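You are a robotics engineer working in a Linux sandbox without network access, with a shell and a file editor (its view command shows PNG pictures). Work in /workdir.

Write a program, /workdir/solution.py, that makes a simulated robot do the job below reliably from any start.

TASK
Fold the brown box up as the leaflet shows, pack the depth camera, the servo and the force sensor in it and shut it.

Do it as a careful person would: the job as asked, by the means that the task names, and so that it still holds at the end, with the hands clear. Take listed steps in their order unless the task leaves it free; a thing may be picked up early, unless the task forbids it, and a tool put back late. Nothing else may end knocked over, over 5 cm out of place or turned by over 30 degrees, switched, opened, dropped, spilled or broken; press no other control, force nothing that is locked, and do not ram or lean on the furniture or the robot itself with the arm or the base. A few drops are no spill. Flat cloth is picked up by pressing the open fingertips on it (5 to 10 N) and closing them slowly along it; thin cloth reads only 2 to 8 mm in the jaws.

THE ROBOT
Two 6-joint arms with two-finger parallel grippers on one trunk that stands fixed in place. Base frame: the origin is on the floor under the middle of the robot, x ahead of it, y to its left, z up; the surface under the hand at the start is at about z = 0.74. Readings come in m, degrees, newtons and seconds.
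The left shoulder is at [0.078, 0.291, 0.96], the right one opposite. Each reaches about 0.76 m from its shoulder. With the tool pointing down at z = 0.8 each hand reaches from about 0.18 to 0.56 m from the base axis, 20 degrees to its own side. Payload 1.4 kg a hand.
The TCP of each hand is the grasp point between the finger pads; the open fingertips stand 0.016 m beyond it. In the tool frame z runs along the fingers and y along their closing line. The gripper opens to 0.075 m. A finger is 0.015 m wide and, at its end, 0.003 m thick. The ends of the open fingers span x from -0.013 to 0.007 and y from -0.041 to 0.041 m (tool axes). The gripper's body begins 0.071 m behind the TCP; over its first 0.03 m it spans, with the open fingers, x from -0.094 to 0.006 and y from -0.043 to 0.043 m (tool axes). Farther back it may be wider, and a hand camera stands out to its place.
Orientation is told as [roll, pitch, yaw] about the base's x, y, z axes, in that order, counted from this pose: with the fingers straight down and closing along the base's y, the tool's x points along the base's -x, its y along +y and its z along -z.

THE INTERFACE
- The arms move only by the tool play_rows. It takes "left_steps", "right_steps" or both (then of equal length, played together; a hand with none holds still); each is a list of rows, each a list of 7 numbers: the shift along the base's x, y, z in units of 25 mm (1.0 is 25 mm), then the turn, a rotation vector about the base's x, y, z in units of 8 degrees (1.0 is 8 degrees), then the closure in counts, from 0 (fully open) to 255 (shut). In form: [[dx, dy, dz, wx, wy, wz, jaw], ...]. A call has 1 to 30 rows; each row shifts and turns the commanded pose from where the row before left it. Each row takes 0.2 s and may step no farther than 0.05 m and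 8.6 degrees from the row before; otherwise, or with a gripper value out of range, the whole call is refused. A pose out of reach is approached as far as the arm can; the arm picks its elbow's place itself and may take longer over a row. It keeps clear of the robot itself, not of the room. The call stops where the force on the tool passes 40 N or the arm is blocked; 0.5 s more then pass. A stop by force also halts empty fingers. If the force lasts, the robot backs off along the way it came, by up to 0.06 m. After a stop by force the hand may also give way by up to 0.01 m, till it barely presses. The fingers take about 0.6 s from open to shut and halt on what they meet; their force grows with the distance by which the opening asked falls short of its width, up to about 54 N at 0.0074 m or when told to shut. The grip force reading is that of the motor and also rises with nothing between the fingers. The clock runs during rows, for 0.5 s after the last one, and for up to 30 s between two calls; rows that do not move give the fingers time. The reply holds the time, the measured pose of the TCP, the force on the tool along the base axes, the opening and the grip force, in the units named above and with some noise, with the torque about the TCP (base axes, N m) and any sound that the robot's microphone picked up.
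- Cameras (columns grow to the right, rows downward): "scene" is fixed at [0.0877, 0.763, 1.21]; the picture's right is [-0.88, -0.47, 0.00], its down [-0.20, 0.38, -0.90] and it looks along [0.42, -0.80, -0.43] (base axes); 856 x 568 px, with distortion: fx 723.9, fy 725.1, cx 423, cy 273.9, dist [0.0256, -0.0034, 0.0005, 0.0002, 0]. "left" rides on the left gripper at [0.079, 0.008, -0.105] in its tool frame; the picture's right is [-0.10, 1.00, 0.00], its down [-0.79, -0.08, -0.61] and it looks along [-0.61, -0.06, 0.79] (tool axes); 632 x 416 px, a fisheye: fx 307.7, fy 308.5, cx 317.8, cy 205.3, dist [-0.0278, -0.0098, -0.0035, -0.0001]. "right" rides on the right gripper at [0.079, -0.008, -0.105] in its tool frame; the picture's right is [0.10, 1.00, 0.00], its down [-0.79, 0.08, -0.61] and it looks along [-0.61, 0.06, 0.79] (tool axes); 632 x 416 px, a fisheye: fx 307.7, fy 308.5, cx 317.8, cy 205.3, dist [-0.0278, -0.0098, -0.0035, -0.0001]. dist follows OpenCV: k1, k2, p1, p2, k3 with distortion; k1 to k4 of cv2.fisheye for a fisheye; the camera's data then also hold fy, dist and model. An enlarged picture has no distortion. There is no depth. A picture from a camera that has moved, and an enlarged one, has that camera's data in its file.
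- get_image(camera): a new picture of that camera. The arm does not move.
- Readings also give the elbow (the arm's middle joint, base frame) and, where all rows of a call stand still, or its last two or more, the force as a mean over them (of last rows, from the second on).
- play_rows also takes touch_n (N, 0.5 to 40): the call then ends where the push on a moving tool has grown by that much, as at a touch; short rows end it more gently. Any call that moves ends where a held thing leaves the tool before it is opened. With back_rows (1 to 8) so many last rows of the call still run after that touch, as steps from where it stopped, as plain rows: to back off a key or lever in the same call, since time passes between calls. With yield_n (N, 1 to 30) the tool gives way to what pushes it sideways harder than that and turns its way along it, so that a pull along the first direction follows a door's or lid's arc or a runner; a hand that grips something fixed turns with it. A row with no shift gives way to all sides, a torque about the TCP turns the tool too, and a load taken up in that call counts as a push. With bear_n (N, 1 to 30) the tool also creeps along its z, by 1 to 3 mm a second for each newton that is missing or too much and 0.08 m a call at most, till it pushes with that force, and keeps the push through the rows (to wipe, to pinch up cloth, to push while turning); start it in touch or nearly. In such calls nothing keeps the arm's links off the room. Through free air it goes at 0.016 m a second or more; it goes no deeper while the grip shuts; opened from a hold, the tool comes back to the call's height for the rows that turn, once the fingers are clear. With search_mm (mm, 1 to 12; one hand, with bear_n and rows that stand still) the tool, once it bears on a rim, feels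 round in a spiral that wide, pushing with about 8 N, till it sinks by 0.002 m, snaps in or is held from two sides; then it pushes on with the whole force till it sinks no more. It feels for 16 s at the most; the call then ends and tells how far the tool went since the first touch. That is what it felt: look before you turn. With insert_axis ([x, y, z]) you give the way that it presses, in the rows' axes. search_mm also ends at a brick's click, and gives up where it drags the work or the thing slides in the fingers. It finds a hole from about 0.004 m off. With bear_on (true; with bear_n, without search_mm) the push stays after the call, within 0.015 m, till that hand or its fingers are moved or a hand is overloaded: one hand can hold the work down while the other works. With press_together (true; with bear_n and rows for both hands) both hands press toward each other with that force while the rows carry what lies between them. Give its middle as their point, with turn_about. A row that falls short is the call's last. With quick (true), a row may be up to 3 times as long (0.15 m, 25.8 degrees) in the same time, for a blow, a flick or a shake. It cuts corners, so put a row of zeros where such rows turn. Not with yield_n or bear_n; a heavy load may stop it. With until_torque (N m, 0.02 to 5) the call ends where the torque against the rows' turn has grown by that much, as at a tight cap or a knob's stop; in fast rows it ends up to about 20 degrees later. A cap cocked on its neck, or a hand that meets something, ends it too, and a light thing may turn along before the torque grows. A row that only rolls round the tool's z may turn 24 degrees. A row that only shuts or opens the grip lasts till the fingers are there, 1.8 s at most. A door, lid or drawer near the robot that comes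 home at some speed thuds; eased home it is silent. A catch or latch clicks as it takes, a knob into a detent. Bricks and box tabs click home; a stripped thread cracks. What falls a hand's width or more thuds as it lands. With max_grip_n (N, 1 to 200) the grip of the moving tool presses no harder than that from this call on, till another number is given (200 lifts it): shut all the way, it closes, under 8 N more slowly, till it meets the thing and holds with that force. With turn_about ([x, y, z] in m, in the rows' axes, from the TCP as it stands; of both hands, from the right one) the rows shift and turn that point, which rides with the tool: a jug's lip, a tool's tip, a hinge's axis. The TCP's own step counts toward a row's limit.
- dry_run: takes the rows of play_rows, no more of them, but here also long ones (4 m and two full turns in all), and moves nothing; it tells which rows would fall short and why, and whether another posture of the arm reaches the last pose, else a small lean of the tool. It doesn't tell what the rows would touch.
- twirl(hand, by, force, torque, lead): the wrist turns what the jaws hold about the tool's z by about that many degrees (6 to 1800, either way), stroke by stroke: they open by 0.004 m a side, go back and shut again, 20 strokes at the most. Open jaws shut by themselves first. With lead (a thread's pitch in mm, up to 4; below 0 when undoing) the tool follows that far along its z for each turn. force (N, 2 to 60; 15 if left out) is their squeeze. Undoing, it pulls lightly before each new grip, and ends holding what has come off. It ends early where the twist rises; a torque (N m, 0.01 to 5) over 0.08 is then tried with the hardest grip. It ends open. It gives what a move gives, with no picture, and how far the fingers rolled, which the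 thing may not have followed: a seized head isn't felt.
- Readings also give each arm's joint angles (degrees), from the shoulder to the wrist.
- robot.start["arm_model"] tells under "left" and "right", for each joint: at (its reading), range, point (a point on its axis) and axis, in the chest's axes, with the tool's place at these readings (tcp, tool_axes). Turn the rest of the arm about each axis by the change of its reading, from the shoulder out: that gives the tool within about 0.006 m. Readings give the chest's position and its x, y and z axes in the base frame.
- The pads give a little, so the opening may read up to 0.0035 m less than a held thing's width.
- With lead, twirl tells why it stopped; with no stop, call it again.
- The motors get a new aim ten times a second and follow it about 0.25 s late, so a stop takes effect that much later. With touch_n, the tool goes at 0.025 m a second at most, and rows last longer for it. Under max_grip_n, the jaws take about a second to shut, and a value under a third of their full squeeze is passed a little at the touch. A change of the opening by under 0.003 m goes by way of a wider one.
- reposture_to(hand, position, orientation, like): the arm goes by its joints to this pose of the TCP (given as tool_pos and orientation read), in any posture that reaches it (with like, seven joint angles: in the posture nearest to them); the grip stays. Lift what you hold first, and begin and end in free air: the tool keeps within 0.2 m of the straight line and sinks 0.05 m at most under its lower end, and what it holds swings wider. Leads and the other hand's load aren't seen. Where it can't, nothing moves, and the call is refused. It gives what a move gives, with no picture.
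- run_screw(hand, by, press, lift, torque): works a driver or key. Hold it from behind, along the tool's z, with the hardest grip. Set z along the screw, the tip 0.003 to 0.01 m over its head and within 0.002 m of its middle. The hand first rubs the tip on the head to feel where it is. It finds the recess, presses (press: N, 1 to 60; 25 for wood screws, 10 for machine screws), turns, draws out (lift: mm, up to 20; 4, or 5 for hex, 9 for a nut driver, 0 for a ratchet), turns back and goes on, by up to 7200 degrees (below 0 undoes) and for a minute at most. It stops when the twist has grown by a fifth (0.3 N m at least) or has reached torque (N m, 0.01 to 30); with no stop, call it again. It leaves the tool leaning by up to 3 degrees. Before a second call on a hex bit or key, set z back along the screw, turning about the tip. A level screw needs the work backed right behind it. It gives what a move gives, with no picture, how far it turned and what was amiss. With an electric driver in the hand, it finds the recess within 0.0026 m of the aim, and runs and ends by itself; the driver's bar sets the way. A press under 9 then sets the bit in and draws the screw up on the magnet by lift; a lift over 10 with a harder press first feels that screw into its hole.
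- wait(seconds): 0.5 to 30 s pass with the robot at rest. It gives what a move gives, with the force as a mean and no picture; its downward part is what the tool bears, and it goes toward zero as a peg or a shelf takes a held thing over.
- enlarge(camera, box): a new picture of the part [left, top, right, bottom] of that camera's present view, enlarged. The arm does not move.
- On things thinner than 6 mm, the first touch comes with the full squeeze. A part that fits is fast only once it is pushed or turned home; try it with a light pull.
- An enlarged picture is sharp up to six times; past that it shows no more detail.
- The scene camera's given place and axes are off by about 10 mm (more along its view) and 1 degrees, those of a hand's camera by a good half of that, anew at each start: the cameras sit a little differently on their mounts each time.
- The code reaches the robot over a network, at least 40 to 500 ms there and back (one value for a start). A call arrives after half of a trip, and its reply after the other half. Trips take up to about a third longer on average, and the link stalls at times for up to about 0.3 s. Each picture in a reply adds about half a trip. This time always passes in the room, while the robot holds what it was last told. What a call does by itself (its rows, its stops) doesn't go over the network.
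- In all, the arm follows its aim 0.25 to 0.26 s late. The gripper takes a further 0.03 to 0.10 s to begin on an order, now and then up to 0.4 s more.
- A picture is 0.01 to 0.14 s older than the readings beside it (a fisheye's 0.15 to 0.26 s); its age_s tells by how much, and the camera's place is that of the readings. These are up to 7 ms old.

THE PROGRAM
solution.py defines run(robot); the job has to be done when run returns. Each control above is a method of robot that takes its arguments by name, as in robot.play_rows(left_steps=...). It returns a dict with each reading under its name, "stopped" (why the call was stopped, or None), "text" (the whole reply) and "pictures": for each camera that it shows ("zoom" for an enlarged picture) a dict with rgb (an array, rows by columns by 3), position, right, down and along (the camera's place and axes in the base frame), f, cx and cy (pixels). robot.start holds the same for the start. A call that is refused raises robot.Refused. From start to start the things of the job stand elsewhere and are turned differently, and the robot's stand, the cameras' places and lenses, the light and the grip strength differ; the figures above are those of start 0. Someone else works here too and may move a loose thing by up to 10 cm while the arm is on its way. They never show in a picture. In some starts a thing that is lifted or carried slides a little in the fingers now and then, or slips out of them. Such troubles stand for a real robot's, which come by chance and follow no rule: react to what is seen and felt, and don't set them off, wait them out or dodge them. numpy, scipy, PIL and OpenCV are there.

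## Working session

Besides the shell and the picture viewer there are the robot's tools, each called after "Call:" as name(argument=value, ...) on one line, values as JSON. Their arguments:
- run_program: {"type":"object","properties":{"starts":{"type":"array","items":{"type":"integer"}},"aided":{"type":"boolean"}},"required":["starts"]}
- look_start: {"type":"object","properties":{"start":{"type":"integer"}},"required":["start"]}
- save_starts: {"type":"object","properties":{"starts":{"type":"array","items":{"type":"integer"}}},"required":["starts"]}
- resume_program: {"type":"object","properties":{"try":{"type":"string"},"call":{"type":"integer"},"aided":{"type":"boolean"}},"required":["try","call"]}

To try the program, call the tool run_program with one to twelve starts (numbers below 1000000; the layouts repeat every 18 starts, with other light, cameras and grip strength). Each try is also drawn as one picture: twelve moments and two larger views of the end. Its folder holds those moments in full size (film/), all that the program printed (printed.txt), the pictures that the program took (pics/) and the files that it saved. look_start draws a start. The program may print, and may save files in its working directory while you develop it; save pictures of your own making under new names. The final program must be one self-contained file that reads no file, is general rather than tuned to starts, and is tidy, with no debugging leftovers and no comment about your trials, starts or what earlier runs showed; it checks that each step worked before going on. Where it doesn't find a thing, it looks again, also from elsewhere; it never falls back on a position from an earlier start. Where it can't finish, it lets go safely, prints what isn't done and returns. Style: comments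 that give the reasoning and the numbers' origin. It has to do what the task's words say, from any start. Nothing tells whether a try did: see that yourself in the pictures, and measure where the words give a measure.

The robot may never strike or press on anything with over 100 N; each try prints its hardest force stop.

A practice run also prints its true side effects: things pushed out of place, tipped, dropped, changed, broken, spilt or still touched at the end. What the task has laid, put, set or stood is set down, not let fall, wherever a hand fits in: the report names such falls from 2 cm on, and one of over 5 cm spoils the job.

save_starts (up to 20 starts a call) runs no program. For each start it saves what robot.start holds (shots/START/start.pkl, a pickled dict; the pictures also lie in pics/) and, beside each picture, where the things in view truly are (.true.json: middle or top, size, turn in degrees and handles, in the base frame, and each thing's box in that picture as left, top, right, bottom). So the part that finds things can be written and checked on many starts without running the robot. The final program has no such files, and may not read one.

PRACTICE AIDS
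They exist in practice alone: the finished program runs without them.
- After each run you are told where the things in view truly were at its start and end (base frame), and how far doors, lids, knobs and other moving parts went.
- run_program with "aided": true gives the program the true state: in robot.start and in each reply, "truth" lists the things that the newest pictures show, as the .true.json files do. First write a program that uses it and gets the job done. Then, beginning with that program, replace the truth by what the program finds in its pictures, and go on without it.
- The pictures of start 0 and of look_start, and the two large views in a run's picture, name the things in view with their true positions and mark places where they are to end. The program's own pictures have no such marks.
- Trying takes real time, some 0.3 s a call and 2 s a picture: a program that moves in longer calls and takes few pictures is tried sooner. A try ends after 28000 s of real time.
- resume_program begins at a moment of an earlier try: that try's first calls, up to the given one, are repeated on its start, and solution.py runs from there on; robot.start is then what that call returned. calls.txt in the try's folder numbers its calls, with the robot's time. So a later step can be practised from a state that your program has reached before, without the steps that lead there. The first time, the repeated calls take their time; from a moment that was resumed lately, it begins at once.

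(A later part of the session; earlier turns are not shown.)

```bash
cd /workdir && cat src/i_job.py
```

```text
# ---------------------------------------------------------------- folding
# A crease that is held bent for some seconds keeps about 0.68 of what it was bent beyond
# 15 degrees. So a panel that is to stay square must be folded to about 150.
LATCHED = {'front': 89.4, 'top': 82.5, 'inner': 96.5, ('side', 1): 89, ('side', -1): 89,
           ('front ear', 1): 90, ('front ear', -1): 90}     # the angles that the tabs lock


def ray(degrees):
    return np.array([cosd(degrees), sind(degrees)])


def on_inner(front, rolled, along, off):
    """(out, up) from the front crease: a point off the inner wall's outer face, when that has
    rolled by so many degrees from the front wall's plane."""
    return 45 * ray(front) + 6.7 * ray(front + 0.65 * rolled) + along * ray(front + rolled) + off * ray(front + rolled - 90)


def on_lid(back, lid, along, off):
    """(out, up) from the back crease: a point off the lid's outer face."""
    return 45 * ray(back) + along * ray(back + lid) + off * ray(back + lid - 90)


def on_flap(back, lid, flap, along, off):
    return on_lid(back, lid, 128, 0) + along * ray(back + lid + flap) + off * ray(back + lid + flap - 90)


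def carried_by(name):
    """A panel and those that hang on it."""
    return [other for other, panel in PANELS.items() if PANELS[name].index in panel.line]


def stances(arms, pitches=(0, 10, 20, 30, -10, -20)):
    """Options for a hand that works across a crease: its camera to either side, and its lean along the crease."""
    return [(0.25 * abs(pitch) + 3 * (arm.pose()[0][2] > 0.9), arm, (camera, pitch))
            for arm in arms for camera in (1, -1) for pitch in pitches]


class Folder(Packer):
    def bite(self, name, to=None):
        """Bends a panel within one hand: one fingertip pins its parent, the other pad holds its
        edge, and the hand rolls inward. With the fingertip right at the crease the jaws need not move,
        which they only do in jerks, and the rising panel keeps the fingertip from sliding. To fold a
        standing panel over to an angle, the fingertip stands farther in, and the jaws do the work."""
        edge = 'inner' if name == 'top' else name
        length = 49.5 if name == 'top' else PANELS[name].length
        flat = self.bent(edge) < 13
        start = -3 * flat                  # at first the outer tip is a card's thickness lower

        def inside_by():
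            return min(OPEN - 6 - length * cosd(self.bent(edge)), length + 2) if to else 4 + 2 * flat + 4 * (name == 'top')

        def width():
            return inside_by() + length * cosd(self.bent(edge)) + CARD / 2 * sind(self.bent(edge))

        def press(by):
            return np.interp(by, [20, 45], [23, 16])

        def plan(box, camera, pitch, along, roll):
            crease, low, wide = Crease(box, name), 1.5 + 6 * sind(abs(pitch)), min(OPEN, width() + 8)
            return [tip_aim(crease.point(-inside_by(), up, along), facing(crease.out, camera, -by, pitch), gap, -crease.out, -force * Z)
                    for up, by, gap, force in ((max(25, 12 + length * sind(self.bent(edge))), start, wide, 0),
                                               (low, start, wide, press(0)), (low, roll, wide - 12, press(roll)))]

        room = 45 if name[0] == 'side' else 18
        # A finger that leans along the crease would reach a flat panel's edge only with its corner.
        options = [(cost + 0.02 * abs(along) + flat * max(0, abs(stance[1]) - 8) + 2.5 * less, arm, (*stance, along, roll))
                   for cost, arm, stance in stances(self.arms) for along in (0, room, -room)
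                   for less, roll in enumerate([29] if to else [50, 44, 38, 32])]
        action, (_, down, _) = self.alone(plan, options, carried_by(name))
        arm, crease, before, roll = action.arm, Crease(self.box, name), self.bent(edge), action.settings[3]
        self.bear(arm, down)
        # The links flex under the press, unseen by the readings: so the roll is counted from the pose as now read.
        landed, pivot = arm.pose()[1], arm.tip(-crease.out)

        def pinning(by, gap, force):
            # The squeeze draws the inner fingertip toward the crease; the arm takes some of that over.
            return arm.boosted(tip_aim(pivot, turn(crease.axis, by - start) @ landed, gap, -crease.out,
                                       -force * (Z + np.interp(by, [start, 8], [0, 0.1]) * crease.out)))

        def span(by):
            """The opening at which the outer pad lies on the panel, folded as far as goes with this roll."""
            fold = 80 + (to - 80) * by / roll
            return (CARD / 2 * (1 + cosd(fold)) + inside_by() * sind(fold)) / sind(fold - by)

        # The jaws close slowly, or their jolt would stop the call.
        for gap, enough in zip(width() - np.array([1.5, 4.5, 7.5, 10.5]), (12, 12, 7, 0) if flat else (2, 0)):
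            going = self.play({arm: [(arm.told_q, now) for now in np.arange(gap, arm.told_gap, 1.2)[::-1]]}, max_grip_n=200)
            if arm.grip > enough or not going:
                break
        # The roll goes in short calls, so that press and squeeze can be kept up between them.
        rolled = start
        for rolls in np.linspace(start, roll, 33)[1:].reshape(8, -1):
            if flat and not (going and arm.grip > 1):
                break
            # While friction alone holds the fingertip, the hand must not pull on it; later it must not let the box wander.
            pivot = np.where(Z + (before + rolled < 18), arm.tip(-crease.out), pivot)
            if to:
                gaps, grip = span(rolls), 7
            elif flat:
                # A step of under 3 mm would go by way of a wider opening, and drop the edge.
                fading = rolled > start and arm.grip < np.interp(arm.gap - length, [-7, -4, 1], [4, 10, 13])
                gaps, grip = [arm.told_gap - 3.3 * fading] * len(rolls), 200
            else:
                gaps, grip = [0] * len(rolls), 22
            aims = [pinning(by, max(now, arm.gap - 3) if to else arm.gap, press(by)) for by, now in zip(rolls, gaps)]
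            going = self.play({arm: [(q, now) for (q, _), now in zip(self.way(arm, aims), gaps)]}, max_grip_n=grip)
            rolled = rolls[-1]
            if going:
                arm.keep_up(press(rolled))
        if arm.grip > 1 or not flat:
            self.wait(3)
        if not flat and arm.gap < inside_by() * cosd(roll) + length * (0.33 if to else 1):
            self.jaws(arm, span(roll) if to else 0, max_grip_n=16 if to else 35)
            self.wait(4)
        arm.boost, arm.told_gap, folded = 0, arm.gap, arm.gap < 12
        self.leave(arm, pinning(rolled, arm.gap, 10), pinning(rolled, min(OPEN, length + 20), 6), pinning(rolled, OPEN, 0).moved(Z * 0.01),
                   pinning(rolled / 2, OPEN, 0).moved(Z * 0.05), pinning(0, OPEN, 0).moved(Z * 0.075))
        guesses = [('top', 10, 3), ('inner', 8, 10)] if name == 'top' else [(name, 75 if to or folded else before + 15, 25)]
        # A side that is folded right over levers its ears back against the flat walls.
        guesses += [(ear, self.angle(ear) - 1, 4) for ear in carried_by(name)[1:] if not flat and name != 'top']
        self.look_across(arm, crease.out, guesses)

    def look_across(self, arm, out, guesses):
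        """Looks at a panel from beyond its edge and from well inside its crease: in any one view
        it may be seen edge-on, or its edge may move along the line of sight."""
        (p, R), views = arm.pose(), []

        def plan(_, shift, yaw):
            return [Aim(p + shift * MM * out, turn(Z, yaw) @ R, OPEN)]

        for far in (70, -90):
            options = [(abs(far - shift - 88 * out @ turn(Z, yaw) @ R[:, 0]) / 5 + abs(yaw) / 50, arm, (shift, yaw))
                       for shift in (-90, -60, -20, 0, 30, 60) for yaw in (0, 25, -25, 50, -50)]
            self.travel(arm, self.choose(plan, options, busy=self.other_balls(arm, 0.015)).aims(self.box)[0])
            views.append(self.view(arm))
        self.look(arm, guesses, views)

    def bent(self, name):
        """A panel's angle; the inner wall's is counted from the front wall, over the narrow top."""
        return self.angle(name) + (self.angle('top') if name == 'inner' else 0)

    def holding_spots(self, name):
        """Where the other hand can pin the blank while one works at the front or at the back."""
        if name == 'front':
            return [('back', 0, 92), ('lid', 0, 140), ('lid', 0, 180), ('lid', 0, 220)]
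        return [('top', u, -116) for u in (0, 70, -70)] + [('inner', u, -150) for u in (70, -70)]

    def push_ear(self, name, to):
        """Sweeps an ear in with a pad. It pushes low, where the side wall doesn't give way."""
        end = name[0].split()[0]
        arm = self.roles()[end == 'back']

        def plan(box, ahead, lean):
            crease = Crease(box, name)
            up, inward = crease.axis * np.sign(crease.axis[2]), unit(crease.up * [1, 1, 0])
            tilt = turn(unit(cross(Z, arm.chain.point[0] - crease.at)), lean)

            def at(angle, clear=0, force=0.0):
                along, push = ray(angle) @ [crease.out, crease.up], ray(angle + 90) @ [crease.out, crease.up]
                R = (tilt @ turn(cross(Z, inward), np.interp(angle, [60, 120], [0, 8]))
                     @ turn(cross(crease.out, inward), ahead) @ facing(cross(-crease.out, Z)))
                slant = max(0, ahead - angle)          # then the ear's end meets the pad first
                clear = (clear + CARD / 2 + 13 * sind(slant)) / cosd(slant) + 4 * max(0, sind(angle - 90 - ahead))
                point = crease.at + (along * (crease.length - 13) - up * 12 - push * clear - 6 * R[:, 0]) * MM
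                return tip_aim(point, R, 36, -inward, push * force)

            beside = at(crease.angle, 13 + 33 * norm(up[:2]))      # the ear's upper edge overhangs
            return [beside.moved(Z * 0.05), beside,
                    *[at(angle, 0, 0.8) for angle in np.linspace(crease.angle, to, 10)[1:]],
                    at(to - 30), at(to - 55, 3), at(to - 55, 3).moved(Z * 0.05)]

        action = self.choose(plan, [(0.3 * abs(lean) + 0.05 * abs(ahead - 10), arm, (ahead, lean))
                                    for ahead in range(-40, 41, 10) for lean in (0, 6, 12, 20, 28, -6)], list(PANELS))
        self.hold_down(action, self.holding_spots(end), 22)
        aims = self.begin(action)
        self.move(arm, aims[1], step=15)
        self.settle(arm, aims[1], 2)
        self.move(arm, *aims[2:-3], step=8)
        self.wait(5)
        self.move(arm, *aims[-3:], step=15)
        self.look(arm, [(name, 75, 33), (('side', name[1]), self.angle(('side', name[1])) - 3, 9)])

    def square_side(self, name):
        """A side that gave way under its ears is pushed a little past upright with a pad."""
        arm = self.roles()[0]

        def plan(box, camera, pitch):
            crease = Crease(box, name)
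            along = -35 * np.sign(crease.axis @ box.R[0][:, 1])
            return [tip_aim(crease.point(out, up, along), facing(crease.out, camera, 0, pitch), 50, crease.out)
                    for out, up in ((28, 62), (28, 30), (-2, 30), (20, 32), (20, 65))]

        action = self.choose(plan, stances([arm]), list(PANELS))
        self.hold_down(action, self.holding_spots('front'), 22)
        aims = self.begin(action)
        self.move(arm, *aims[1:3], step=10)
        self.move(arm, *aims[3:], step=12)
        self.look(arm, [(name, 82, 18)])

    def pin_base(self, action):
        self.hold_down(action, [('base', u, v) for u in (0, 40, -40) for v in (32, 20)], 25)

    def raise_front(self):
        """A leaning finger slides under the inner wall, whose creases were bitten, and lifts both walls."""
        arm = self.roles()[0]

        def plan(box, camera, pitch):
            crease, low = Crease(box, 'front'), 3.5 + 6 * sind(abs(pitch))
            stops = [((115, 35), 0), ((108, low), 0), ((85, low), 0)] + [
                (on_inner(front, rolled, 30, off), force) for front, rolled, off, force in (
                    (8, 22, 6, 1), (18, 26, 3, 1), (32, 32, 1.5, 1), (48, 37, 1.5, 1.3), (64, 41, 1.5, 1.6),
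                    (80, 44, 1.5, 2), (60, 30, 1.5, 0), (40, 20, 3, 0))] + [((85, 75), 0), ((75, 115), 0)]
            return [tip_aim(crease.point(*at), facing(crease.out, camera, 35, pitch), OPEN, crease.out, -crease.out * force)
                    for at, force in stops]

        action = self.choose(plan, stances([arm]), list(PANELS))
        self.pin_base(action)
        aims = self.begin(action)
        self.move(arm, aims[1], step=12)
        self.settle(arm, aims[1])
        self.move(arm, *aims[2:-4], step=6)
        self.wait(4)
        self.move(arm, *aims[-4:], step=12)
        self.look_across(arm, Crease(self.box, 'front').out, [('front', 42, 20), ('inner', self.angle('inner'), 8)])

    def crease_top(self):
        """Of the narrow top's two creases, whichever gives first goes on giving, and that must be
        the first one. So the pads clamp the second, and the hand rolls about the first."""
        arm = self.roles()[0]

        def plan(box, camera, pitch):
            crease = Crease(box, 'front')
            front, wall = crease.angle, crease.angle + self.bent('inner')
            stops = ((front, wall, 72, 36, 0), (front, wall, -3, 36, 0), (front, wall - 10, -3, 0, 0), (38, 85, -3, 0, 5),
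                     (38, 120, -3, 0, 5), (42, 97, -3, 0, 0), (42, 92, -3, 30, 0), (42, 90, 72, 40, 0))
            return [tip_aim(crease.point(*45 * ray(front) + along * ray(wall)), facing(crease.out, camera, 90 - wall, pitch),
                            gap, None, force * ray(front - 90) @ [crease.out, Z]) for front, wall, along, gap, force in stops]

        action = self.choose(plan, stances([arm]), list(PANELS))
        self.hold_down(action, self.holding_spots('front'), 22)
        aims = self.begin(action)
        self.move(arm, aims[1], step=12)
        self.settle(arm, aims[1])
        self.move(arm, aims[2], swing=2, max_grip_n=30)
        self.move(arm, *aims[3:5], step=4, swing=2)
        self.wait(5)
        self.move(arm, *aims[5:], step=12, swing=5)
        self.look_across(arm, Crease(self.box, 'front').out, [('front', 40, 15), ('top', 45, 20), ('inner', 6, 4)])

    def roll_over(self):
        """The back of the leading finger pushes low on the inner wall, which stands the front wall
        up, till the other finger can hold that from outside. Then it rolls the inner wall over the
        ears and down. A hard pinch just over the base draws the tabs into their slots."""
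        arm = self.roles()[0]

        def plan(box, camera, pitch):
            crease, low = Crease(box, 'front'), 7 + 6 * sind(abs(pitch))

            def pad(finger, at, lean, gap, out=0, down=0):
                return tip_aim(crease.point(*at), facing(crease.out, camera, lean, pitch), gap, finger * crease.out,
                               out * crease.out - down * Z)
< truncated lines 264-269 >
...           return [pad(-1, (behind[0] + 3, 100), 25, 58), pad(-1, behind, 25, 58), *[pad(-1, *stop) for stop in stops],
                    pad(1, (2.5, low), 0, 27, 0, 2), pad(1, (1.5, low), 7, 0), pad(1, (1.5, low), 0, 0)]

        action = self.choose(plan, stances([arm]), list(PANELS))
        self.pin_base(action)
        aims = self.begin(action)
        self.move(arm, aims[1], step=10, max_grip_n=200)
        self.settle(arm, aims[1], 2)
        self.move(arm, *aims[2:6], step=3, swing=3)
        for aim in aims[6:-2]:
            # The robot may take the wall that slips past its fingers for a lost load, and stop.
            if not self.move(arm, aim, step=1.5):
                self.move(arm, aim, step=2)
        self.clicks = 0
        self.move(arm, aims[-2], swing=1.5)
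        self.move(arm, aims[-1], swing=2)
        self.wait(2)
        self.jaws(arm, arm.gap + 0.5)
        self.wait(1)
        self.jaws(arm, 0)
        # Two walls and the ear between them are under 10 mm thick.
        tight = 6 < arm.gap < 11
        here = Aim(*arm.pose(), 35)
        self.move(arm, here)
        self.move(arm, here.moved(Z * 0.09), step=15)
        guesses = [('front', 80, 25), ('top', 75 if tight else 50, 4), ('inner', 90, 35)]
        guesses += [(name, self.angle(name) + 4, 6) for name in list(LATCHED)[3:]]
        self.look_across(arm, Crease(self.box, 'front').out, guesses)

    def latch(self):
        """A press on the rolled wall's ridge clicks its tabs home."""
        def plan(box, camera, pitch):
            crease = Crease(box, 'front')
            aim = tip_aim(self.ridge(box), facing(crease.out, camera, 0, pitch), 0)
            return [aim.moved(Z * 0.03), aim.pushing(-28 * Z)]

        action, (hover, press) = self.alone(plan, stances(self.roles()[:1]), list(PANELS))
        action.arm.pressing = True
        self.bear(action.arm, press.pushing(-14 * Z))
        for force in (22, 28, 28):
            if not self.clicks:
                self.move(action.arm, action.arm.bearing(press.pushing(-force * Z)))
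        self.ease_off(action.arm)
        if self.clicks:
            self.tracker.fix(LATCHED)
        self.look(action.arm)

    @staticmethod
    def ridge(box):
        return box.point('top', [0, -118, 0])

    def raise_back(self):
        """One hand tips the tray up by its front wall, so that the other can get under the lid.
        That one then stays there while the tray is set down again, and pushes the back wall upright."""
        front, back = self.roles()

        def pushing(box, camera, pitch):
            crease = Crease(box, 'back')

            def at(tilt, wall, lid):
                return on_lid(tilt + wall, lid, 60, 5) + 140 * (ray(tilt) - ray(0))

            # Pushed near its crease, the lid stays almost straight, so its wings pass the back ears.
            stops = [((235, 50), 60, 0), ((170, 38), 60, 0), ((80, 38), 60, 0), (at(25, 12, 15), 60, 0)]
            stops += [(at(tilt, wall, 13), lean, 3 * ray(tilt + wall + 105)) for tilt, wall, lean in (
                (17, 27, 56), (8, 44, 51), (0, 62, 45), (0, 78, 38), (0, 90, 32))]
            stops += [(at(0, 70, 10), 35, 0), (on_lid(40, 5, 60, 12), 50, 0), (on_lid(35, 5, 150, 25), 55, 0)]
            return [tip_aim(crease.point(*point), facing(crease.out, camera, lean, pitch), 0, None,
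                            force * np.ones(2) @ [crease.out, Z]) for point, lean, force in stops]

        def tipping(box, camera, pitch):
            crease = Crease(box, 'front')
            grip = tip_aim(self.ridge(box) - Z * 13.5 * MM, facing(crease.out, camera, 0, pitch), 30)
            tipped = [Aim(crease.at + turn(crease.axis, -tilt) @ (grip.p - crease.at), turn(crease.axis, -tilt) @ grip.R, 0,
                          -force * Z, torque=crease.axis * torque) for tilt, force, torque in (
                (0, 4, 0), (12, 4, 0), (25, 4, 0), (17, 8, 0.4), (8, 8, 0.4), (0, 8, 0.4))]
            return [grip.moved(Z * 0.04), grip, *tipped]

        self.park(back)
        tip = self.begin(self.choose(tipping, stances([front]), list(PANELS)))
        push = self.choose(pushing, stances([back]), list(PANELS)).aims(self.box)
        self.move(front, tip[1], step=12)
        self.jaws(front, 0, max_grip_n=35)
        if not 5 < front.gap < 13:
            raise Trouble('the front wall is not between the fingers')
        self.travel(back, push[0])
        self.settle(back, push[0], 2)
        self.move(front, *tip[2:5], swing=4)
        self.move(back, *push[1:4], step=10)
        for held, pushed in zip(tip[5:], push[4:]):
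            self.play({front: self.way(front, [held]), back: self.way(back, [pushed])}, step=6, swing=3)
        self.move(back, *push[7:9], step=6)
        self.wait(4)
        self.move(back, *push[9:], step=10)
        here = Aim(*front.pose(), 25)
        self.move(front, here)
        self.move(front, here.moved(Z * 0.07), step=15)
        self.look(front, [('back', 45, 15), ('lid', 5, 4)])

    def shut(self):
        """One hand holds the tray by its ridge while the other folds the lid over, its lower finger
        behind the back wall. Then the first pushes the flap in behind the front wall. The flap
        was creased short of square, so it springs against that wall and keeps the lid shut."""
        front, back = self.roles()

        def lid_pad(box, camera, pitch, point, lean, gap, force=(0, 0)):
            crease = Crease(box, 'back')
            return tip_aim(crease.point(*point), facing(crease.out, camera, lean, pitch), gap, -crease.out,
                           np.array(force) @ [crease.out, Z])

        def flap_tip(box, camera, pitch, point, lean=25, force=(0, 0), gap=0):
            crease = Crease(box, 'back')
            return tip_aim(crease.point(*point), facing(-crease.out, camera, lean, pitch), gap, None,
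                           np.array(force) @ [crease.out, Z])

        def folding(box, *stance):
            wall, lid = self.angle('back'), self.angle('lid')
            lean = max(40, 100 - wall - lid)
            stops = [(on_lid(wall, lid, 150, 30), lean, 0), (on_lid(wall, lid, 60, 14), lean, 0),
                     (on_lid(66, 8, 60, 5), 42, 0, (-2, 1)), (on_lid(78, 10, 60, 5), 38, 0, (-2.5, 0)),
                     (on_lid(90, 12, 60, 5), 32, 0, (-3, -1))]
            stops += [(on_lid(90, lid, 60, off), lean, 71, (out, -3.5)) for lid, off, lean, out in (
                (24, 4, 28, -2), (35, 3, 28, -1.7), (45, 2.5, 28, -1.5), (58, 1.5, 30, -1.3), (69, 1.5, 35, -1))]
            return [lid_pad(box, *stance, *stop) for stop in stops]

        def tucking(box, *stance):
            out = (self.ridge(box) - Crease(box, 'back').at) @ Crease(box, 'back').out / MM
            return [flap_tip(box, *stance, (out, 75), 35), flap_tip(box, *stance, (out, 46), 35, (0, -12)),
                    flap_tip(box, *stance, (out - 1, 50), 35), flap_tip(box, *stance, (-178, 72))]

        fold = self.choose(folding, stances([back]), list(PANELS))
        tuck = self.choose(tucking, stances([front]), list(PANELS), fold.balls())
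        self.park(back)
        hold = self.begin(tuck)
        self.bear(front, hold[1])
        front.pressing = True
        box, aims = self.box, fold.aims(self.box)
        self.travel(back, aims[0])
        self.settle(back, aims[0], 1.5)
        self.move(back, aims[1], step=15, max_grip_n=200)
        self.move(back, *aims[2:-1], step=4)
        self.tracker.guess('back', 90, 2)
        self.tracker.guess('lid', 70, 10)
        # The wings must have gone in by now, or the fingertip would have been held back.
        if (back.tip(-Crease(box, 'back').out) - aims[-2].at)[2] > 10 * MM:
            self.move(back, *[aim.slack() for aim in aims[-3::-1]], step=8)
            self.look(front, [('back', 55, 10), ('lid', 20, 12)])
            raise Trouble('the wings did not go in')
        front.pressing = False
        self.move(front, *hold[2:], step=12)
        self.move(back, aims[-1], step=4)
        self.look(front)
        seen = self.box
        wall, lid, flap = self.angle('back'), self.angle('lid'), self.angle('flap')

        def both(lower, flap, off, push, step=4):
            ahead = flap_tip(seen, *tuck.settings, on_flap(wall, lid + min(lower, 7), flap, 25, off), force=(push, 0))
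            behind = lid_pad(box, *fold.settings, on_lid(90, 69 + lower, 60, 1.5), 35, 71, (-1 - 0.7 * push, push / 3 - 4))
            self.play({front: self.way(front, [ahead]), back: self.way(back, [behind])}, step=step)

        both(0, flap, 12, 0, step=10)
        for angle, push in ((flap + 5, 2), (84, 5), (95, 6.5)):
            both(0, angle, 5, push)
        both(78 - lid, 92, 5, 6)
        both(82 - lid, 92, 22, 0, step=8)
        both(86 - lid, 70, 28, 0, step=8)
        self.wait(3)
        self.press_lid(front, seen, tuck.settings)
        off = lid_pad(box, *fold.settings, on_lid(90, 86, 62, 3), 32, OPEN)
        self.move(back, off, off.moved(0.05 * (Z + Crease(box, 'back').out)), step=8)
        self.ease_off(front)
        self.move(front, Aim(*front.pose(), OPEN).moved(Z * 0.05))
        self.look(front, [('back', 88, 2), ('lid', 88, 8), ('flap', 87, 2)])

    def press_lid(self, arm, box, stance):
        """With one fingertip on the lid and the other on the ridge, the lid goes down just flush."""
        crease = Crease(box, 'front')
        aim = tip_aim(self.ridge(box), facing(crease.out, stance[0], 0, stance[1]), 14, crease.out).moved(-crease.out * 2 * MM)
        self.move(arm, aim.moved(Z * 0.025), step=12)
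        self.bear(arm, aim.pushing(-14 * Z))
        arm.pressing = True
        self.wait(4)


# ---------------------------------------------------------------- the job
class Job(Folder):
    def __init__(self, robot, start):
        super().__init__(robot, start)
        self.undone, self.folding, self.lost = 'all', False, False

    def step(self, what, done, act, tries=3):
        """Repeats act, which is told how often it was tried before, till done() holds."""
        self.undone, slack = what, 45
        for tried in range(tries):
            if done() and not self.lost:
                return
            try:
                if self.lost:
                    self.recover()
                    if done():
                        return
                if self.folding and self.angle('back') < 8 and self.off_place() > slack:
                    self.drag()
                    slack = 45
                act(tried)
            except (Trouble, self.robot.Refused) as trouble:
                print(f'{what}: {trouble}; looking again')
                self.lost, slack = True, 15 if isinstance(trouble, OutOfReach) else 45
        if self.lost:
            self.recover()
        if not done():
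            raise Trouble('it did not work')

    def bend(self, what, name, least, wanted, act, tries):
        """Works on a crease till it keeps the wanted angle, but only once more after it has kept the least that will do."""
        needed = [wanted]

        def attempt(tried):
            before = self.bent(name)
            act(tried)
            needed.append(least if before > least else wanted)

        self.step(what, lambda: self.bent(name) > needed[-1], attempt, tries)

    def let_go(self):
        for arm in self.arms:
            if arm.grip > 3 and arm.gap > 2:
                self.play({arm: [(arm.q, min(OPEN, arm.gap + 15))]})
            arm.pressing = arm.pose()[0][2] < 0.85
            self.ease_off(arm)

    def recover(self):
        self.let_go()
        if self.edge is not None:
            self.look_round()
        self.lost = False

    def lay_out(self):
        self.step('find the blank', lambda: self.edge is not None, lambda _: self.survey())
        self.place = self.work_place()
        for name in THINGS:
            self.step(f'find the {name}', lambda: name in self.things, lambda _: self.look_round(), 2)
        for name in THINGS:
            self.step(f'set the {name} aside', lambda: name not in self.things or not self.in_the_way(name, self.things[name]),
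                      lambda _: self.set_aside(name), 5)
        self.step('lay the blank straight', lambda: self.off_place() < 22, lambda _: self.drag(), 5)
        self.folding = True

    def fold_up(self, name, to):
        """The next bite that takes a panel from the table toward an angle. From 40 degrees on, a squeeze folds it."""
        self.bite(name, to if self.angle(name) > 40 else None)

    def sides(self):
        for name in (('side', 1), ('side', -1)):
            self.bend('fold a side up', name, 76, 81, lambda _: self.fold_up(name, 151), 14)

    def ears(self):
        for name in [(ear, s) for ear in ('back ear', 'front ear') for s in (1, -1)]:
            # An ear short of square overhangs its wall's crease, and that wall then jams on it.
            self.bend('fold an ear in', name, 83, 84.5, lambda tried: self.push_ear(name, min(153 + 3 * tried, 162)), 6)
        for name in (('side', 1), ('side', -1)):
            self.bend('square a side', name, 73, 78, lambda _: self.square_side(name), 4)

    def front_wall(self):
        self.step('crease the inner wall', lambda: self.bent('inner') > 12.5, lambda _: self.bite('top'), 8)
        self.step('raise the front wall', lambda: self.angle('front') > 30, lambda _: self.raise_front())
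        self.step("crease the wall's top", lambda: self.angle('top') > 32, lambda _: self.crease_top())

    def inner_wall(self):
        self.step('roll the inner wall over', lambda: self.bent('inner') > 168 and self.angle('front') > 82,
                  lambda _: self.roll_over())
        self.step('click the tabs home', lambda: self.tracker.fixed, lambda _: self.latch())

    def wings(self):
        for name in (('wing', 1), ('wing', -1)):
            self.bend('fold a wing in', name, 82, 86, lambda _: self.fold_up(name, 156 + 6 * (self.angle(name) > 78)), 14)
        self.step('fold the flap in', lambda: self.angle('flap') > 54, lambda _: self.fold_up('flap', 108), 12)

    def back_wall(self):
        self.step('raise the back wall', lambda: self.angle('back') > 35, lambda _: self.raise_back())

    def contents(self):
        for name in list(THINGS)[::-1]:
            self.step(f'pack the {name}', lambda: self.packed(name),
                      lambda _: self.pack(name) if name in self.things else self.look_round(), 7)

    def lid(self):
        self.step('shut the lid', lambda: self.angle('back') + self.angle('lid') > 174, lambda _: self.shut())


def run(robot):
    job = Job(robot, robot.start)
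    try:
        for stage in (job.lay_out, job.sides, job.ears, job.front_wall, job.inner_wall, job.wings, job.back_wall,
                      job.contents, job.lid):
            stage()
        print('The box is folded, packed and shut.')
    except (Trouble, robot.Refused) as trouble:
        print(f'Not done: {job.undone} ({trouble}), nor what comes after that.')
    job.let_go()
    job.park(*job.arms)
```

```bash
cd /workdir && sed -n 258,275p src/i_job.py; cat src/e_arm.py src/f_plan.py
```

```text
        def plan(box, camera, pitch):
            crease, low = Crease(box, 'front'), 7 + 6 * sind(abs(pitch))

            def pad(finger, at, lean, gap, out=0, down=0):
                return tip_aim(crease.point(*at), facing(crease.out, camera, lean, pitch), gap, finger * crease.out,
                               out * crease.out - down * Z)

            behind = on_inner(crease.angle, self.bent('inner'), 14, 16)
            # This way was worked out on a model of the three creases, to allow for errors of 4 mm.
            stops = (((26, 60), 25, 58, -1.5, 0), ((9, 61), 25, 56, -2.5, 1), ((-7, 53), 28, 55, -3, 3), ((-14, 48), 29, 37, -2, 3),
                     ((-33, 46), 19, 33, -0.5, 5), ((-32, 38), 9, 31, 1, 5), ((-27, 20), 0, 32, 2, 3))
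            return [pad(-1, (behind[0] + 3, 100), 25, 58), pad(-1, behind, 25, 58), *[pad(-1, *stop) for stop in stops],
                    pad(1, (2.5, low), 0, 27, 0, 2), pad(1, (1.5, low), 7, 0), pad(1, (1.5, low), 0, 0)]

        action = self.choose(plan, stances([arm]), list(PANELS))
        self.pin_base(action)
        aims = self.begin(action)
        self.move(arm, aims[1], step=10, max_grip_n=200)


# ---------------------------------------------------------------- moving
class Trouble(Exception):
    """A step could not be done."""


class OutOfReach(Trouble):
    """No posture fits a plan."""


class Aim:
    """A true pose of the TCP, the opening in mm, and the force that the hand is to exert at a point."""

    def __init__(self, p, R, gap, force=(0, 0, 0), at=None, torque=(0, 0, 0)):
        self.p, self.R, self.gap = np.asarray(p, float), R, gap
        self.force, self.torque = np.asarray(force, float), np.asarray(torque, float)
        self.at = self.p + R[:, 2] * TIP if at is None else at

    def moved(self, by):
        return Aim(self.p + by, self.R, self.gap, self.force, self.at + by, self.torque)

    def pushing(self, force):
        return Aim(self.p, self.R, self.gap, force, self.at, self.torque)

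    def slack(self, gap=None):
        """The same pose with no force, and with another opening if one is given."""
        return Aim(self.p, self.R, self.gap if gap is None else gap, at=self.at)


def tip_aim(point, R, gap, finger=None, force=(0, 0, 0), torque=(0, 0, 0)):
    """Puts at point the middle between the fingertips, or the pad's end that lies toward finger."""
    side = 0 if finger is None else np.sign(R[:, 1] @ finger)
    return Aim(point - R @ [0, side * gap / 2 * MM, TIP], R, gap, force, point, torque)


class Arm:
    STIFFNESS = np.array([300, 380, 380, 15, 11, 11])     # of the joints, N m per radian

    def __init__(self, name, eye, tracker):
        self.name, self.eye, self.tracker, self.chain = name, eye, tracker, tracker.chains[eye]
        self.side = 1 - 2 * eye
        self.lead = np.zeros(6)        # by which the command must lead the joints in free air
        self.boost = 0                 # N by which it must be told to press harder than is wanted
        self.pressing, self.spots = False, None     # whether it bears on the box, and where it pins it

    def read(self, reply):
        name = self.name
        self.read_p = np.array(reply[name + '_tool_pos'])
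        self.read_R = Rotation.from_euler('xyz', reply[name + '_orientation'], degrees=True).as_matrix() @ DOWN
        joints = np.radians(reply[name + '_joint angles'])[Chain.JOINTS]
        q = self.chain.solve(self.read_p, self.read_R, joints)
        self.q = joints if q is None else q
        self.force = np.array(reply.get(name + '_mean force', reply[name + '_contact_force']))
        self.torque = np.array(reply[name + '_ft_torque'])
        self.gap, self.grip = reply[name + '_finger_gap'] / MM, reply[name + '_finger_force']

    def resync(self):
        """After a stop the robot goes on from where the hand is."""
        self.told_p, self.told_R, self.told_q = self.read_p, self.read_R, self.q

    def pose(self, q=None):
        return self.chain.true(self.q if q is None else q, self.tracker.errors(self.eye))[:2]

    def tip(self, finger=None):
        p, R = self.pose()
        side = 0 if finger is None else np.sign(R[:, 1] @ finger)
        return p + R @ [0, side * self.gap / 2 * MM, TIP]

    def joints(self, aim, near=None):
        return self.chain.solve(aim.p, aim.R, self.q if near is None else near, self.tracker.errors(self.eye))

    def strain(self, q, aim):
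        """How far the command must lead the soft joints for the hand to exert the aim's force."""
        axes, points = self.chain.forward(q)[2:]
        return (axes * (cross(aim.at - points, aim.force) + aim.torque)).sum(1) / self.STIFFNESS

    def boosted(self, aim):
        """The arm's big joints press harder by boost. It acts at the wrist, which needs none."""
        more, wrist = -Z * self.boost, aim.p + aim.R @ [-0.044, 0, -0.2]
        return Aim(aim.p, aim.R, aim.gap, aim.force + more, aim.at, aim.torque + cross(wrist - aim.at, more))

    def bearing(self, aim):
        """An aim that presses down, at the height where the hand now rests."""
        return self.boosted(aim.moved(Z * (self.pose()[0] - aim.p)))

    def keep_up(self, press):
        self.boost += np.clip(0.6 * (press - self.force[2]), -7, 4)

    def rows(self, way, step, swing):
        """Rows through a way of (joint angles, opening)."""
        rows = []
        for q, gap in way:
            q = np.clip(q, *(self.chain.range + [0.005, -0.005]).T)
            p, R = self.chain.forward(q)[:2]
            shift, spin = p - self.told_p, np.degrees(rotvec(R @ self.told_R.T))
            count = int(max(norm(shift) / (step * MM), norm(spin) / swing)) + 1
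            for k in range(1, count + 1):
                now = self.told_gap + (gap - self.told_gap) * k / count
                rows.append([*shift / count / 0.025, *spin / count / 8, np.clip(255 * (1 - now / OPEN), 0, 255)])
            self.told_p, self.told_R, self.told_q, self.told_gap = p, R, q, gap
        return np.array(rows).tolist()


class Rig:
    """Both arms and their cameras."""

    def __init__(self, robot, start):
        self.robot, self.clicks, self.still = robot, 0, True
        self.shy = 0                   # mm more to keep from the trunk, if the robot balks at a way
        names = ('left', 'right')
        self.tracker = Tracker([Chain(start['arm_model'][n], start['chest position']) for n in names], [])
        self.arms = [Arm(name, eye, self.tracker) for eye, name in enumerate(names)]
        self.take(start)
        for arm in self.arms:
            arm.resync()
            arm.told_gap = OPEN
            picture = start['pictures'][arm.name]
            axes = Rotation.from_matrix(np.transpose([picture[k] for k in ('right', 'down', 'along')]))
            self.tracker.mounts.append((arm.read_R.T @ (picture['position'] - arm.read_p),
                                        arm.read_R.T @ axes.as_matrix()))

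    def take(self, reply):
        for arm in self.arms:
            arm.read(reply)
        self.clicks += reply.get('text', '').count('click')
        return reply

    def wait(self, seconds):
        self.take(self.robot.wait(seconds=seconds))
        self.still = True

    def rest(self):
        """The arm creeps on for a second after its last row, and a picture is 0.2 s old."""
        if not self.still:
            self.wait(0.5)

    def play(self, ways, step=40, swing=8, **options):
        """Plays ways of joint angles for one or both arms. False if it was cut short."""
        rows = {arm: arm.rows(way, step, swing) for arm, way in ways.items()}
        count, self.still = max(map(len, rows.values())), False
        for own in rows.values():
            own += [[0] * 6 + own[-1][6:]] * (count - len(own))
        for first in range(0, count, 30):
            steps = {arm.name + '_steps': own[first:first + 30] for arm, own in rows.items()}
            reply = self.take(self.robot.play_rows(**steps, **options))
            if reply['stopped'] or 'out of reach' in reply['text']:
                for arm in ways:
                    arm.resync()
                self.shy = min(self.shy + 4 * ("robot's body" in reply['text']), 12)
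                return False
        return True

    def way(self, arm, aims):
        way, q = [], arm.q
        for aim in aims:
            q = arm.joints(aim, q)
            if arm.chain.margin(q) < -5:
                raise OutOfReach(f'the {arm.name} arm cannot reach its place')
            way.append((q + arm.strain(q, aim) + arm.lead, aim.gap))
        return way

    def move(self, arm, *aims, **options):
        return self.play({arm: self.way(arm, aims)}, **options)

    def leave(self, arm, *aims):
        """Takes a hand away from the work, leaning if need be. If that is stopped, it goes on, or it would drag the box."""
        for _ in range(2):
            postures = [loose_joints(arm, aim, arm.q) for aim in aims]
            if self.play({arm: [(q + arm.strain(q, aim), aim.gap) for q, aim in zip(postures, aims)]}, step=10):
                break
            aims = [aim for aim in aims[:-1] if aim.at[2] > arm.tip()[2] - 0.03 and not aim.force.any()] + [aims[-1]]

    def settle(self, arm, aim, within=1.5):
        """In free air: makes up for the joints' friction. A full correction would overshoot."""
        q = loose_joints(arm, aim, arm.q)
        for _ in range(3):
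            self.rest()
            arm.lead = arm.lead + 0.7 * (arm.told_q - arm.q - arm.lead)
            if norm(arm.pose()[0] - aim.p) < within * MM:
                break
            self.play({arm: [(q + arm.lead, aim.gap)]})

    def jaws(self, arm, gap, **options):
        self.play({arm: [(arm.told_q, gap)]}, **options)

    def bear(self, arm, aim):
        """Presses down with the aim's force on whatever the fingertips meet there. Slack in the
        joints makes the height uncertain, so it is taken from the readings, as is the force.
        The fingertips must have met it before the force is put on, or they would slide off their place."""
        press, arm.boost, height = -aim.force[2], 0, np.inf
        for depth in (2, 5, 8, 11):
            self.move(arm, aim.slack().moved(-Z * depth * MM), step=12)
            sunk, height = height - arm.pose()[0][2], arm.pose()[0][2]
            if arm.force[2] > 5 or (sunk < 1.5 * MM and depth > 5):
                break
        for _ in range(4):
            height = arm.pose()[0][2]
            self.move(arm, arm.bearing(aim), step=8)
            if height - arm.pose()[0][2] < 2 * MM:
                arm.keep_up(press)
            if arm.force[2] > 0.85 * press:
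                break

    def picture(self, arm):
        return self.robot.get_image(camera=arm.name)['pictures'][arm.name]


# ---------------------------------------------------------------- choosing postures
def hand_distance(p, R, gap, points):
    """About how far (mm) points are from a hand. Its shape is taken from pictures of it."""
    x, y, z = ((points - p) @ R).T / MM
    back = TIP / MM - z                                  # counted from the fingertips
    beside = np.abs(y) - gap / 2                         # counted from the pads
    thick = np.interp(back, [0, 35, 52, 66], [3.5, 12, 22, 33])
    finger = np.max([-back, back - 88, x - 6, (-6 - back - x) * 0.7, -88 - x, -beside, (beside - thick) * 0.9], 0)
    rail = np.max([80 - back, back - 108, x - 6, -94 - x, np.abs(y) - 46], 0)
    motor = np.max([100 - back, back - 230, np.hypot(x + 46, y) - 32], 0)
    camera = np.max([np.abs(back - 148) - 17, x - 104, -40 - x, np.abs(y) - 20], 0)
    return np.min([finger, rail, motor, camera], 0)


def hand_corners(p, R, gap):
    """The corners of a hand that can come lowest, other than the fingertips."""
    corners = [(x, s * y, 16 - back) for s in (1, -1) for x, y, back in (
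        (6, gap / 2 + 33, 66), (-85, gap / 2 + 33, 66), (-50, gap / 2 + 15, 45), (104, 20, 148), (90, 20, 131))]
    return p + np.array(corners) * MM @ R.T


def facing(closing, camera=1, roll=0.0, pitch=0.0):
    """Tool axes: fingers down and closing along the level way closing, the camera to its left
    (1) or right (-1). pitch leans the hand toward its camera, roll then leans it toward closing."""
    x = camera * cross(Z, closing)
    R = np.transpose([x, cross(-Z, x), -Z])
    return turn(cross(Z, closing), roll) @ turn(cross(Z, x), pitch) @ R


def home_joints(arm, aim):
    """A first guess of the joint angles for an aim."""
    reach = aim.p - 0.17 * aim.R[:, 2] - 0.044 * aim.R[:, 0] - arm.chain.point[0]
    heading = np.arctan2(reach[1], reach[0])
    x = rot(-Z * heading) @ aim.R[:, 0]
    return np.array([-heading, 0.7, 1.1, 1.0, 1.57, np.arctan2(-x[1], -x[0] - 0.5 * x[2])])


def arm_balls(arm, q):
    """Balls (middles, radii) that hold a hand, its camera and its forearm."""
    p, R, _, joints = arm.chain.forward(q)
    hand = np.array([(0, 8, 10), (-15, 35, 39), (-44, 90, 56), (-44, 150, 60), (88, 148, 22)]) * MM
    middles = [p + R @ [x, 0, TIP - back] for x, back, _ in hand] + [joints[4]]
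    middles += [joints[3] + (joints[2] - joints[3]) * part for part in (0, 0.3, 0.6, 1)]
    return np.array(middles), np.r_[hand[:, 2], 0.058, 0.072, 0.05, 0.06, 0.06]


def apart(balls, others):
    return (norm(balls[0][:, None] - others[0]) - balls[1][:, None] - others[1]).min(initial=1) / MM


def off_trunk(p, R):
    """By how much (mm) the wrist and the camera keep out of the space that the robot guards round its trunk."""
    wrist, camera = p + R @ [-0.044, 0, -0.169], p + R @ [0.088, 0, -0.132]
    return min(wrist[0] - np.interp(wrist[2], [0.96, 1], [0.25, 0.19]), camera[0] - 0.16) / MM


def box_points(shape, skip=()):
    use = ~np.isin(EDGE_PANEL, [PANELS[name].index for name in skip if name in PANELS])
    return np.einsum('nij,nj->ni', shape.R[EDGE_PANEL[use]], EDGE_AT[use]) + shape.t[EDGE_PANEL[use]]


def thing_points(name, place):
    """Points round the top of a thing that lies at place (x, y, yaw)."""
    long, wide = THINGS[name][0]
    rim = ring(long) if long == wide else np.clip(ring(60), [-long * MM, -wide * MM], [long * MM, wide * MM])
    return np.c_[rim, np.full(len(rim), 0.02)] @ rot(Z * place[2]).T + [*place[:2], TABLE]


class Crease:
    """Axes at a panel's crease, fixed to its parent: out from the crease, along it, and up."""

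    def __init__(self, shape, name):
        panel = PANELS[name]
        R, t = shape.R[panel.parent.index], shape.t[panel.parent.index]
        self.at, self.out, self.up = R @ panel.at + t, R @ panel.out, R[:, 2]
        self.axis = R @ panel.axis
        self.angle, self.length = shape.angle[panel.index], panel.length

    def point(self, out, up, along=0.0):
        return self.at + (out * self.out + up * self.up + along * self.axis) * MM


def sind(degrees):
    return np.sin(np.radians(degrees))


def cosd(degrees):
    return np.cos(np.radians(degrees))


def loose_joints(arm, aim, near=None):
    """Joint angles for a pose in passing: where it is out of reach, the hand leans toward the arm's foot."""
    tip = aim.p + aim.R[:, 2] * TIP
    about = unit(cross(Z, arm.chain.point[0] - tip))
    for lean in range(0, 70, 5):
        R = turn(about, lean) @ aim.R
        eased = Aim(tip - R[:, 2] * TIP, R, aim.gap)
        q = arm.joints(eased, home_joints(arm, eased) if near is None else near)
        if q is not None and q[2] > 0.6 and q[3] < arm.chain.range[3, 1] - 0.04:
            return np.clip(q, *(arm.chain.range + [0.03, -0.03]).T)
    raise OutOfReach(f'the {arm.name} arm cannot reach its place')


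def joint_line(stops, gap):
    """A way straight through postures, in steps of 7 degrees at the most."""
    way = []
    for a, b in zip(stops, stops[1:]):
        way += [(q, gap) for q in np.linspace(a, b, int(np.abs(b - a).max() / 0.12) + 2)[1:]]
    return way


def leaning(arm, point, yaw, lean):
    """Tool axes for a hand over point: turned by yaw from its easiest bearing, and leaning toward its arm's foot."""
    home = unit((arm.chain.point[0] - point) * [1, 1, 0])
    return turn(cross(Z, home), lean) @ turn(Z, yaw) @ facing(cross(home, Z))


NO_BALLS = np.zeros((0, 3)), np.zeros(0)


class Action:
    """A plan with the arm and the settings that were chosen for it."""

    def __init__(self, arm, plan, settings, postures):
        self.arm, self.plan, self.settings, self.postures = arm, plan, settings, postures

    def aims(self, box):
        return self.plan(box, *self.settings)

    def balls(self):
        middles, radii = zip(*[arm_balls(self.arm, q) for q in self.postures])
        return np.vstack(middles), np.hstack(radii)
```

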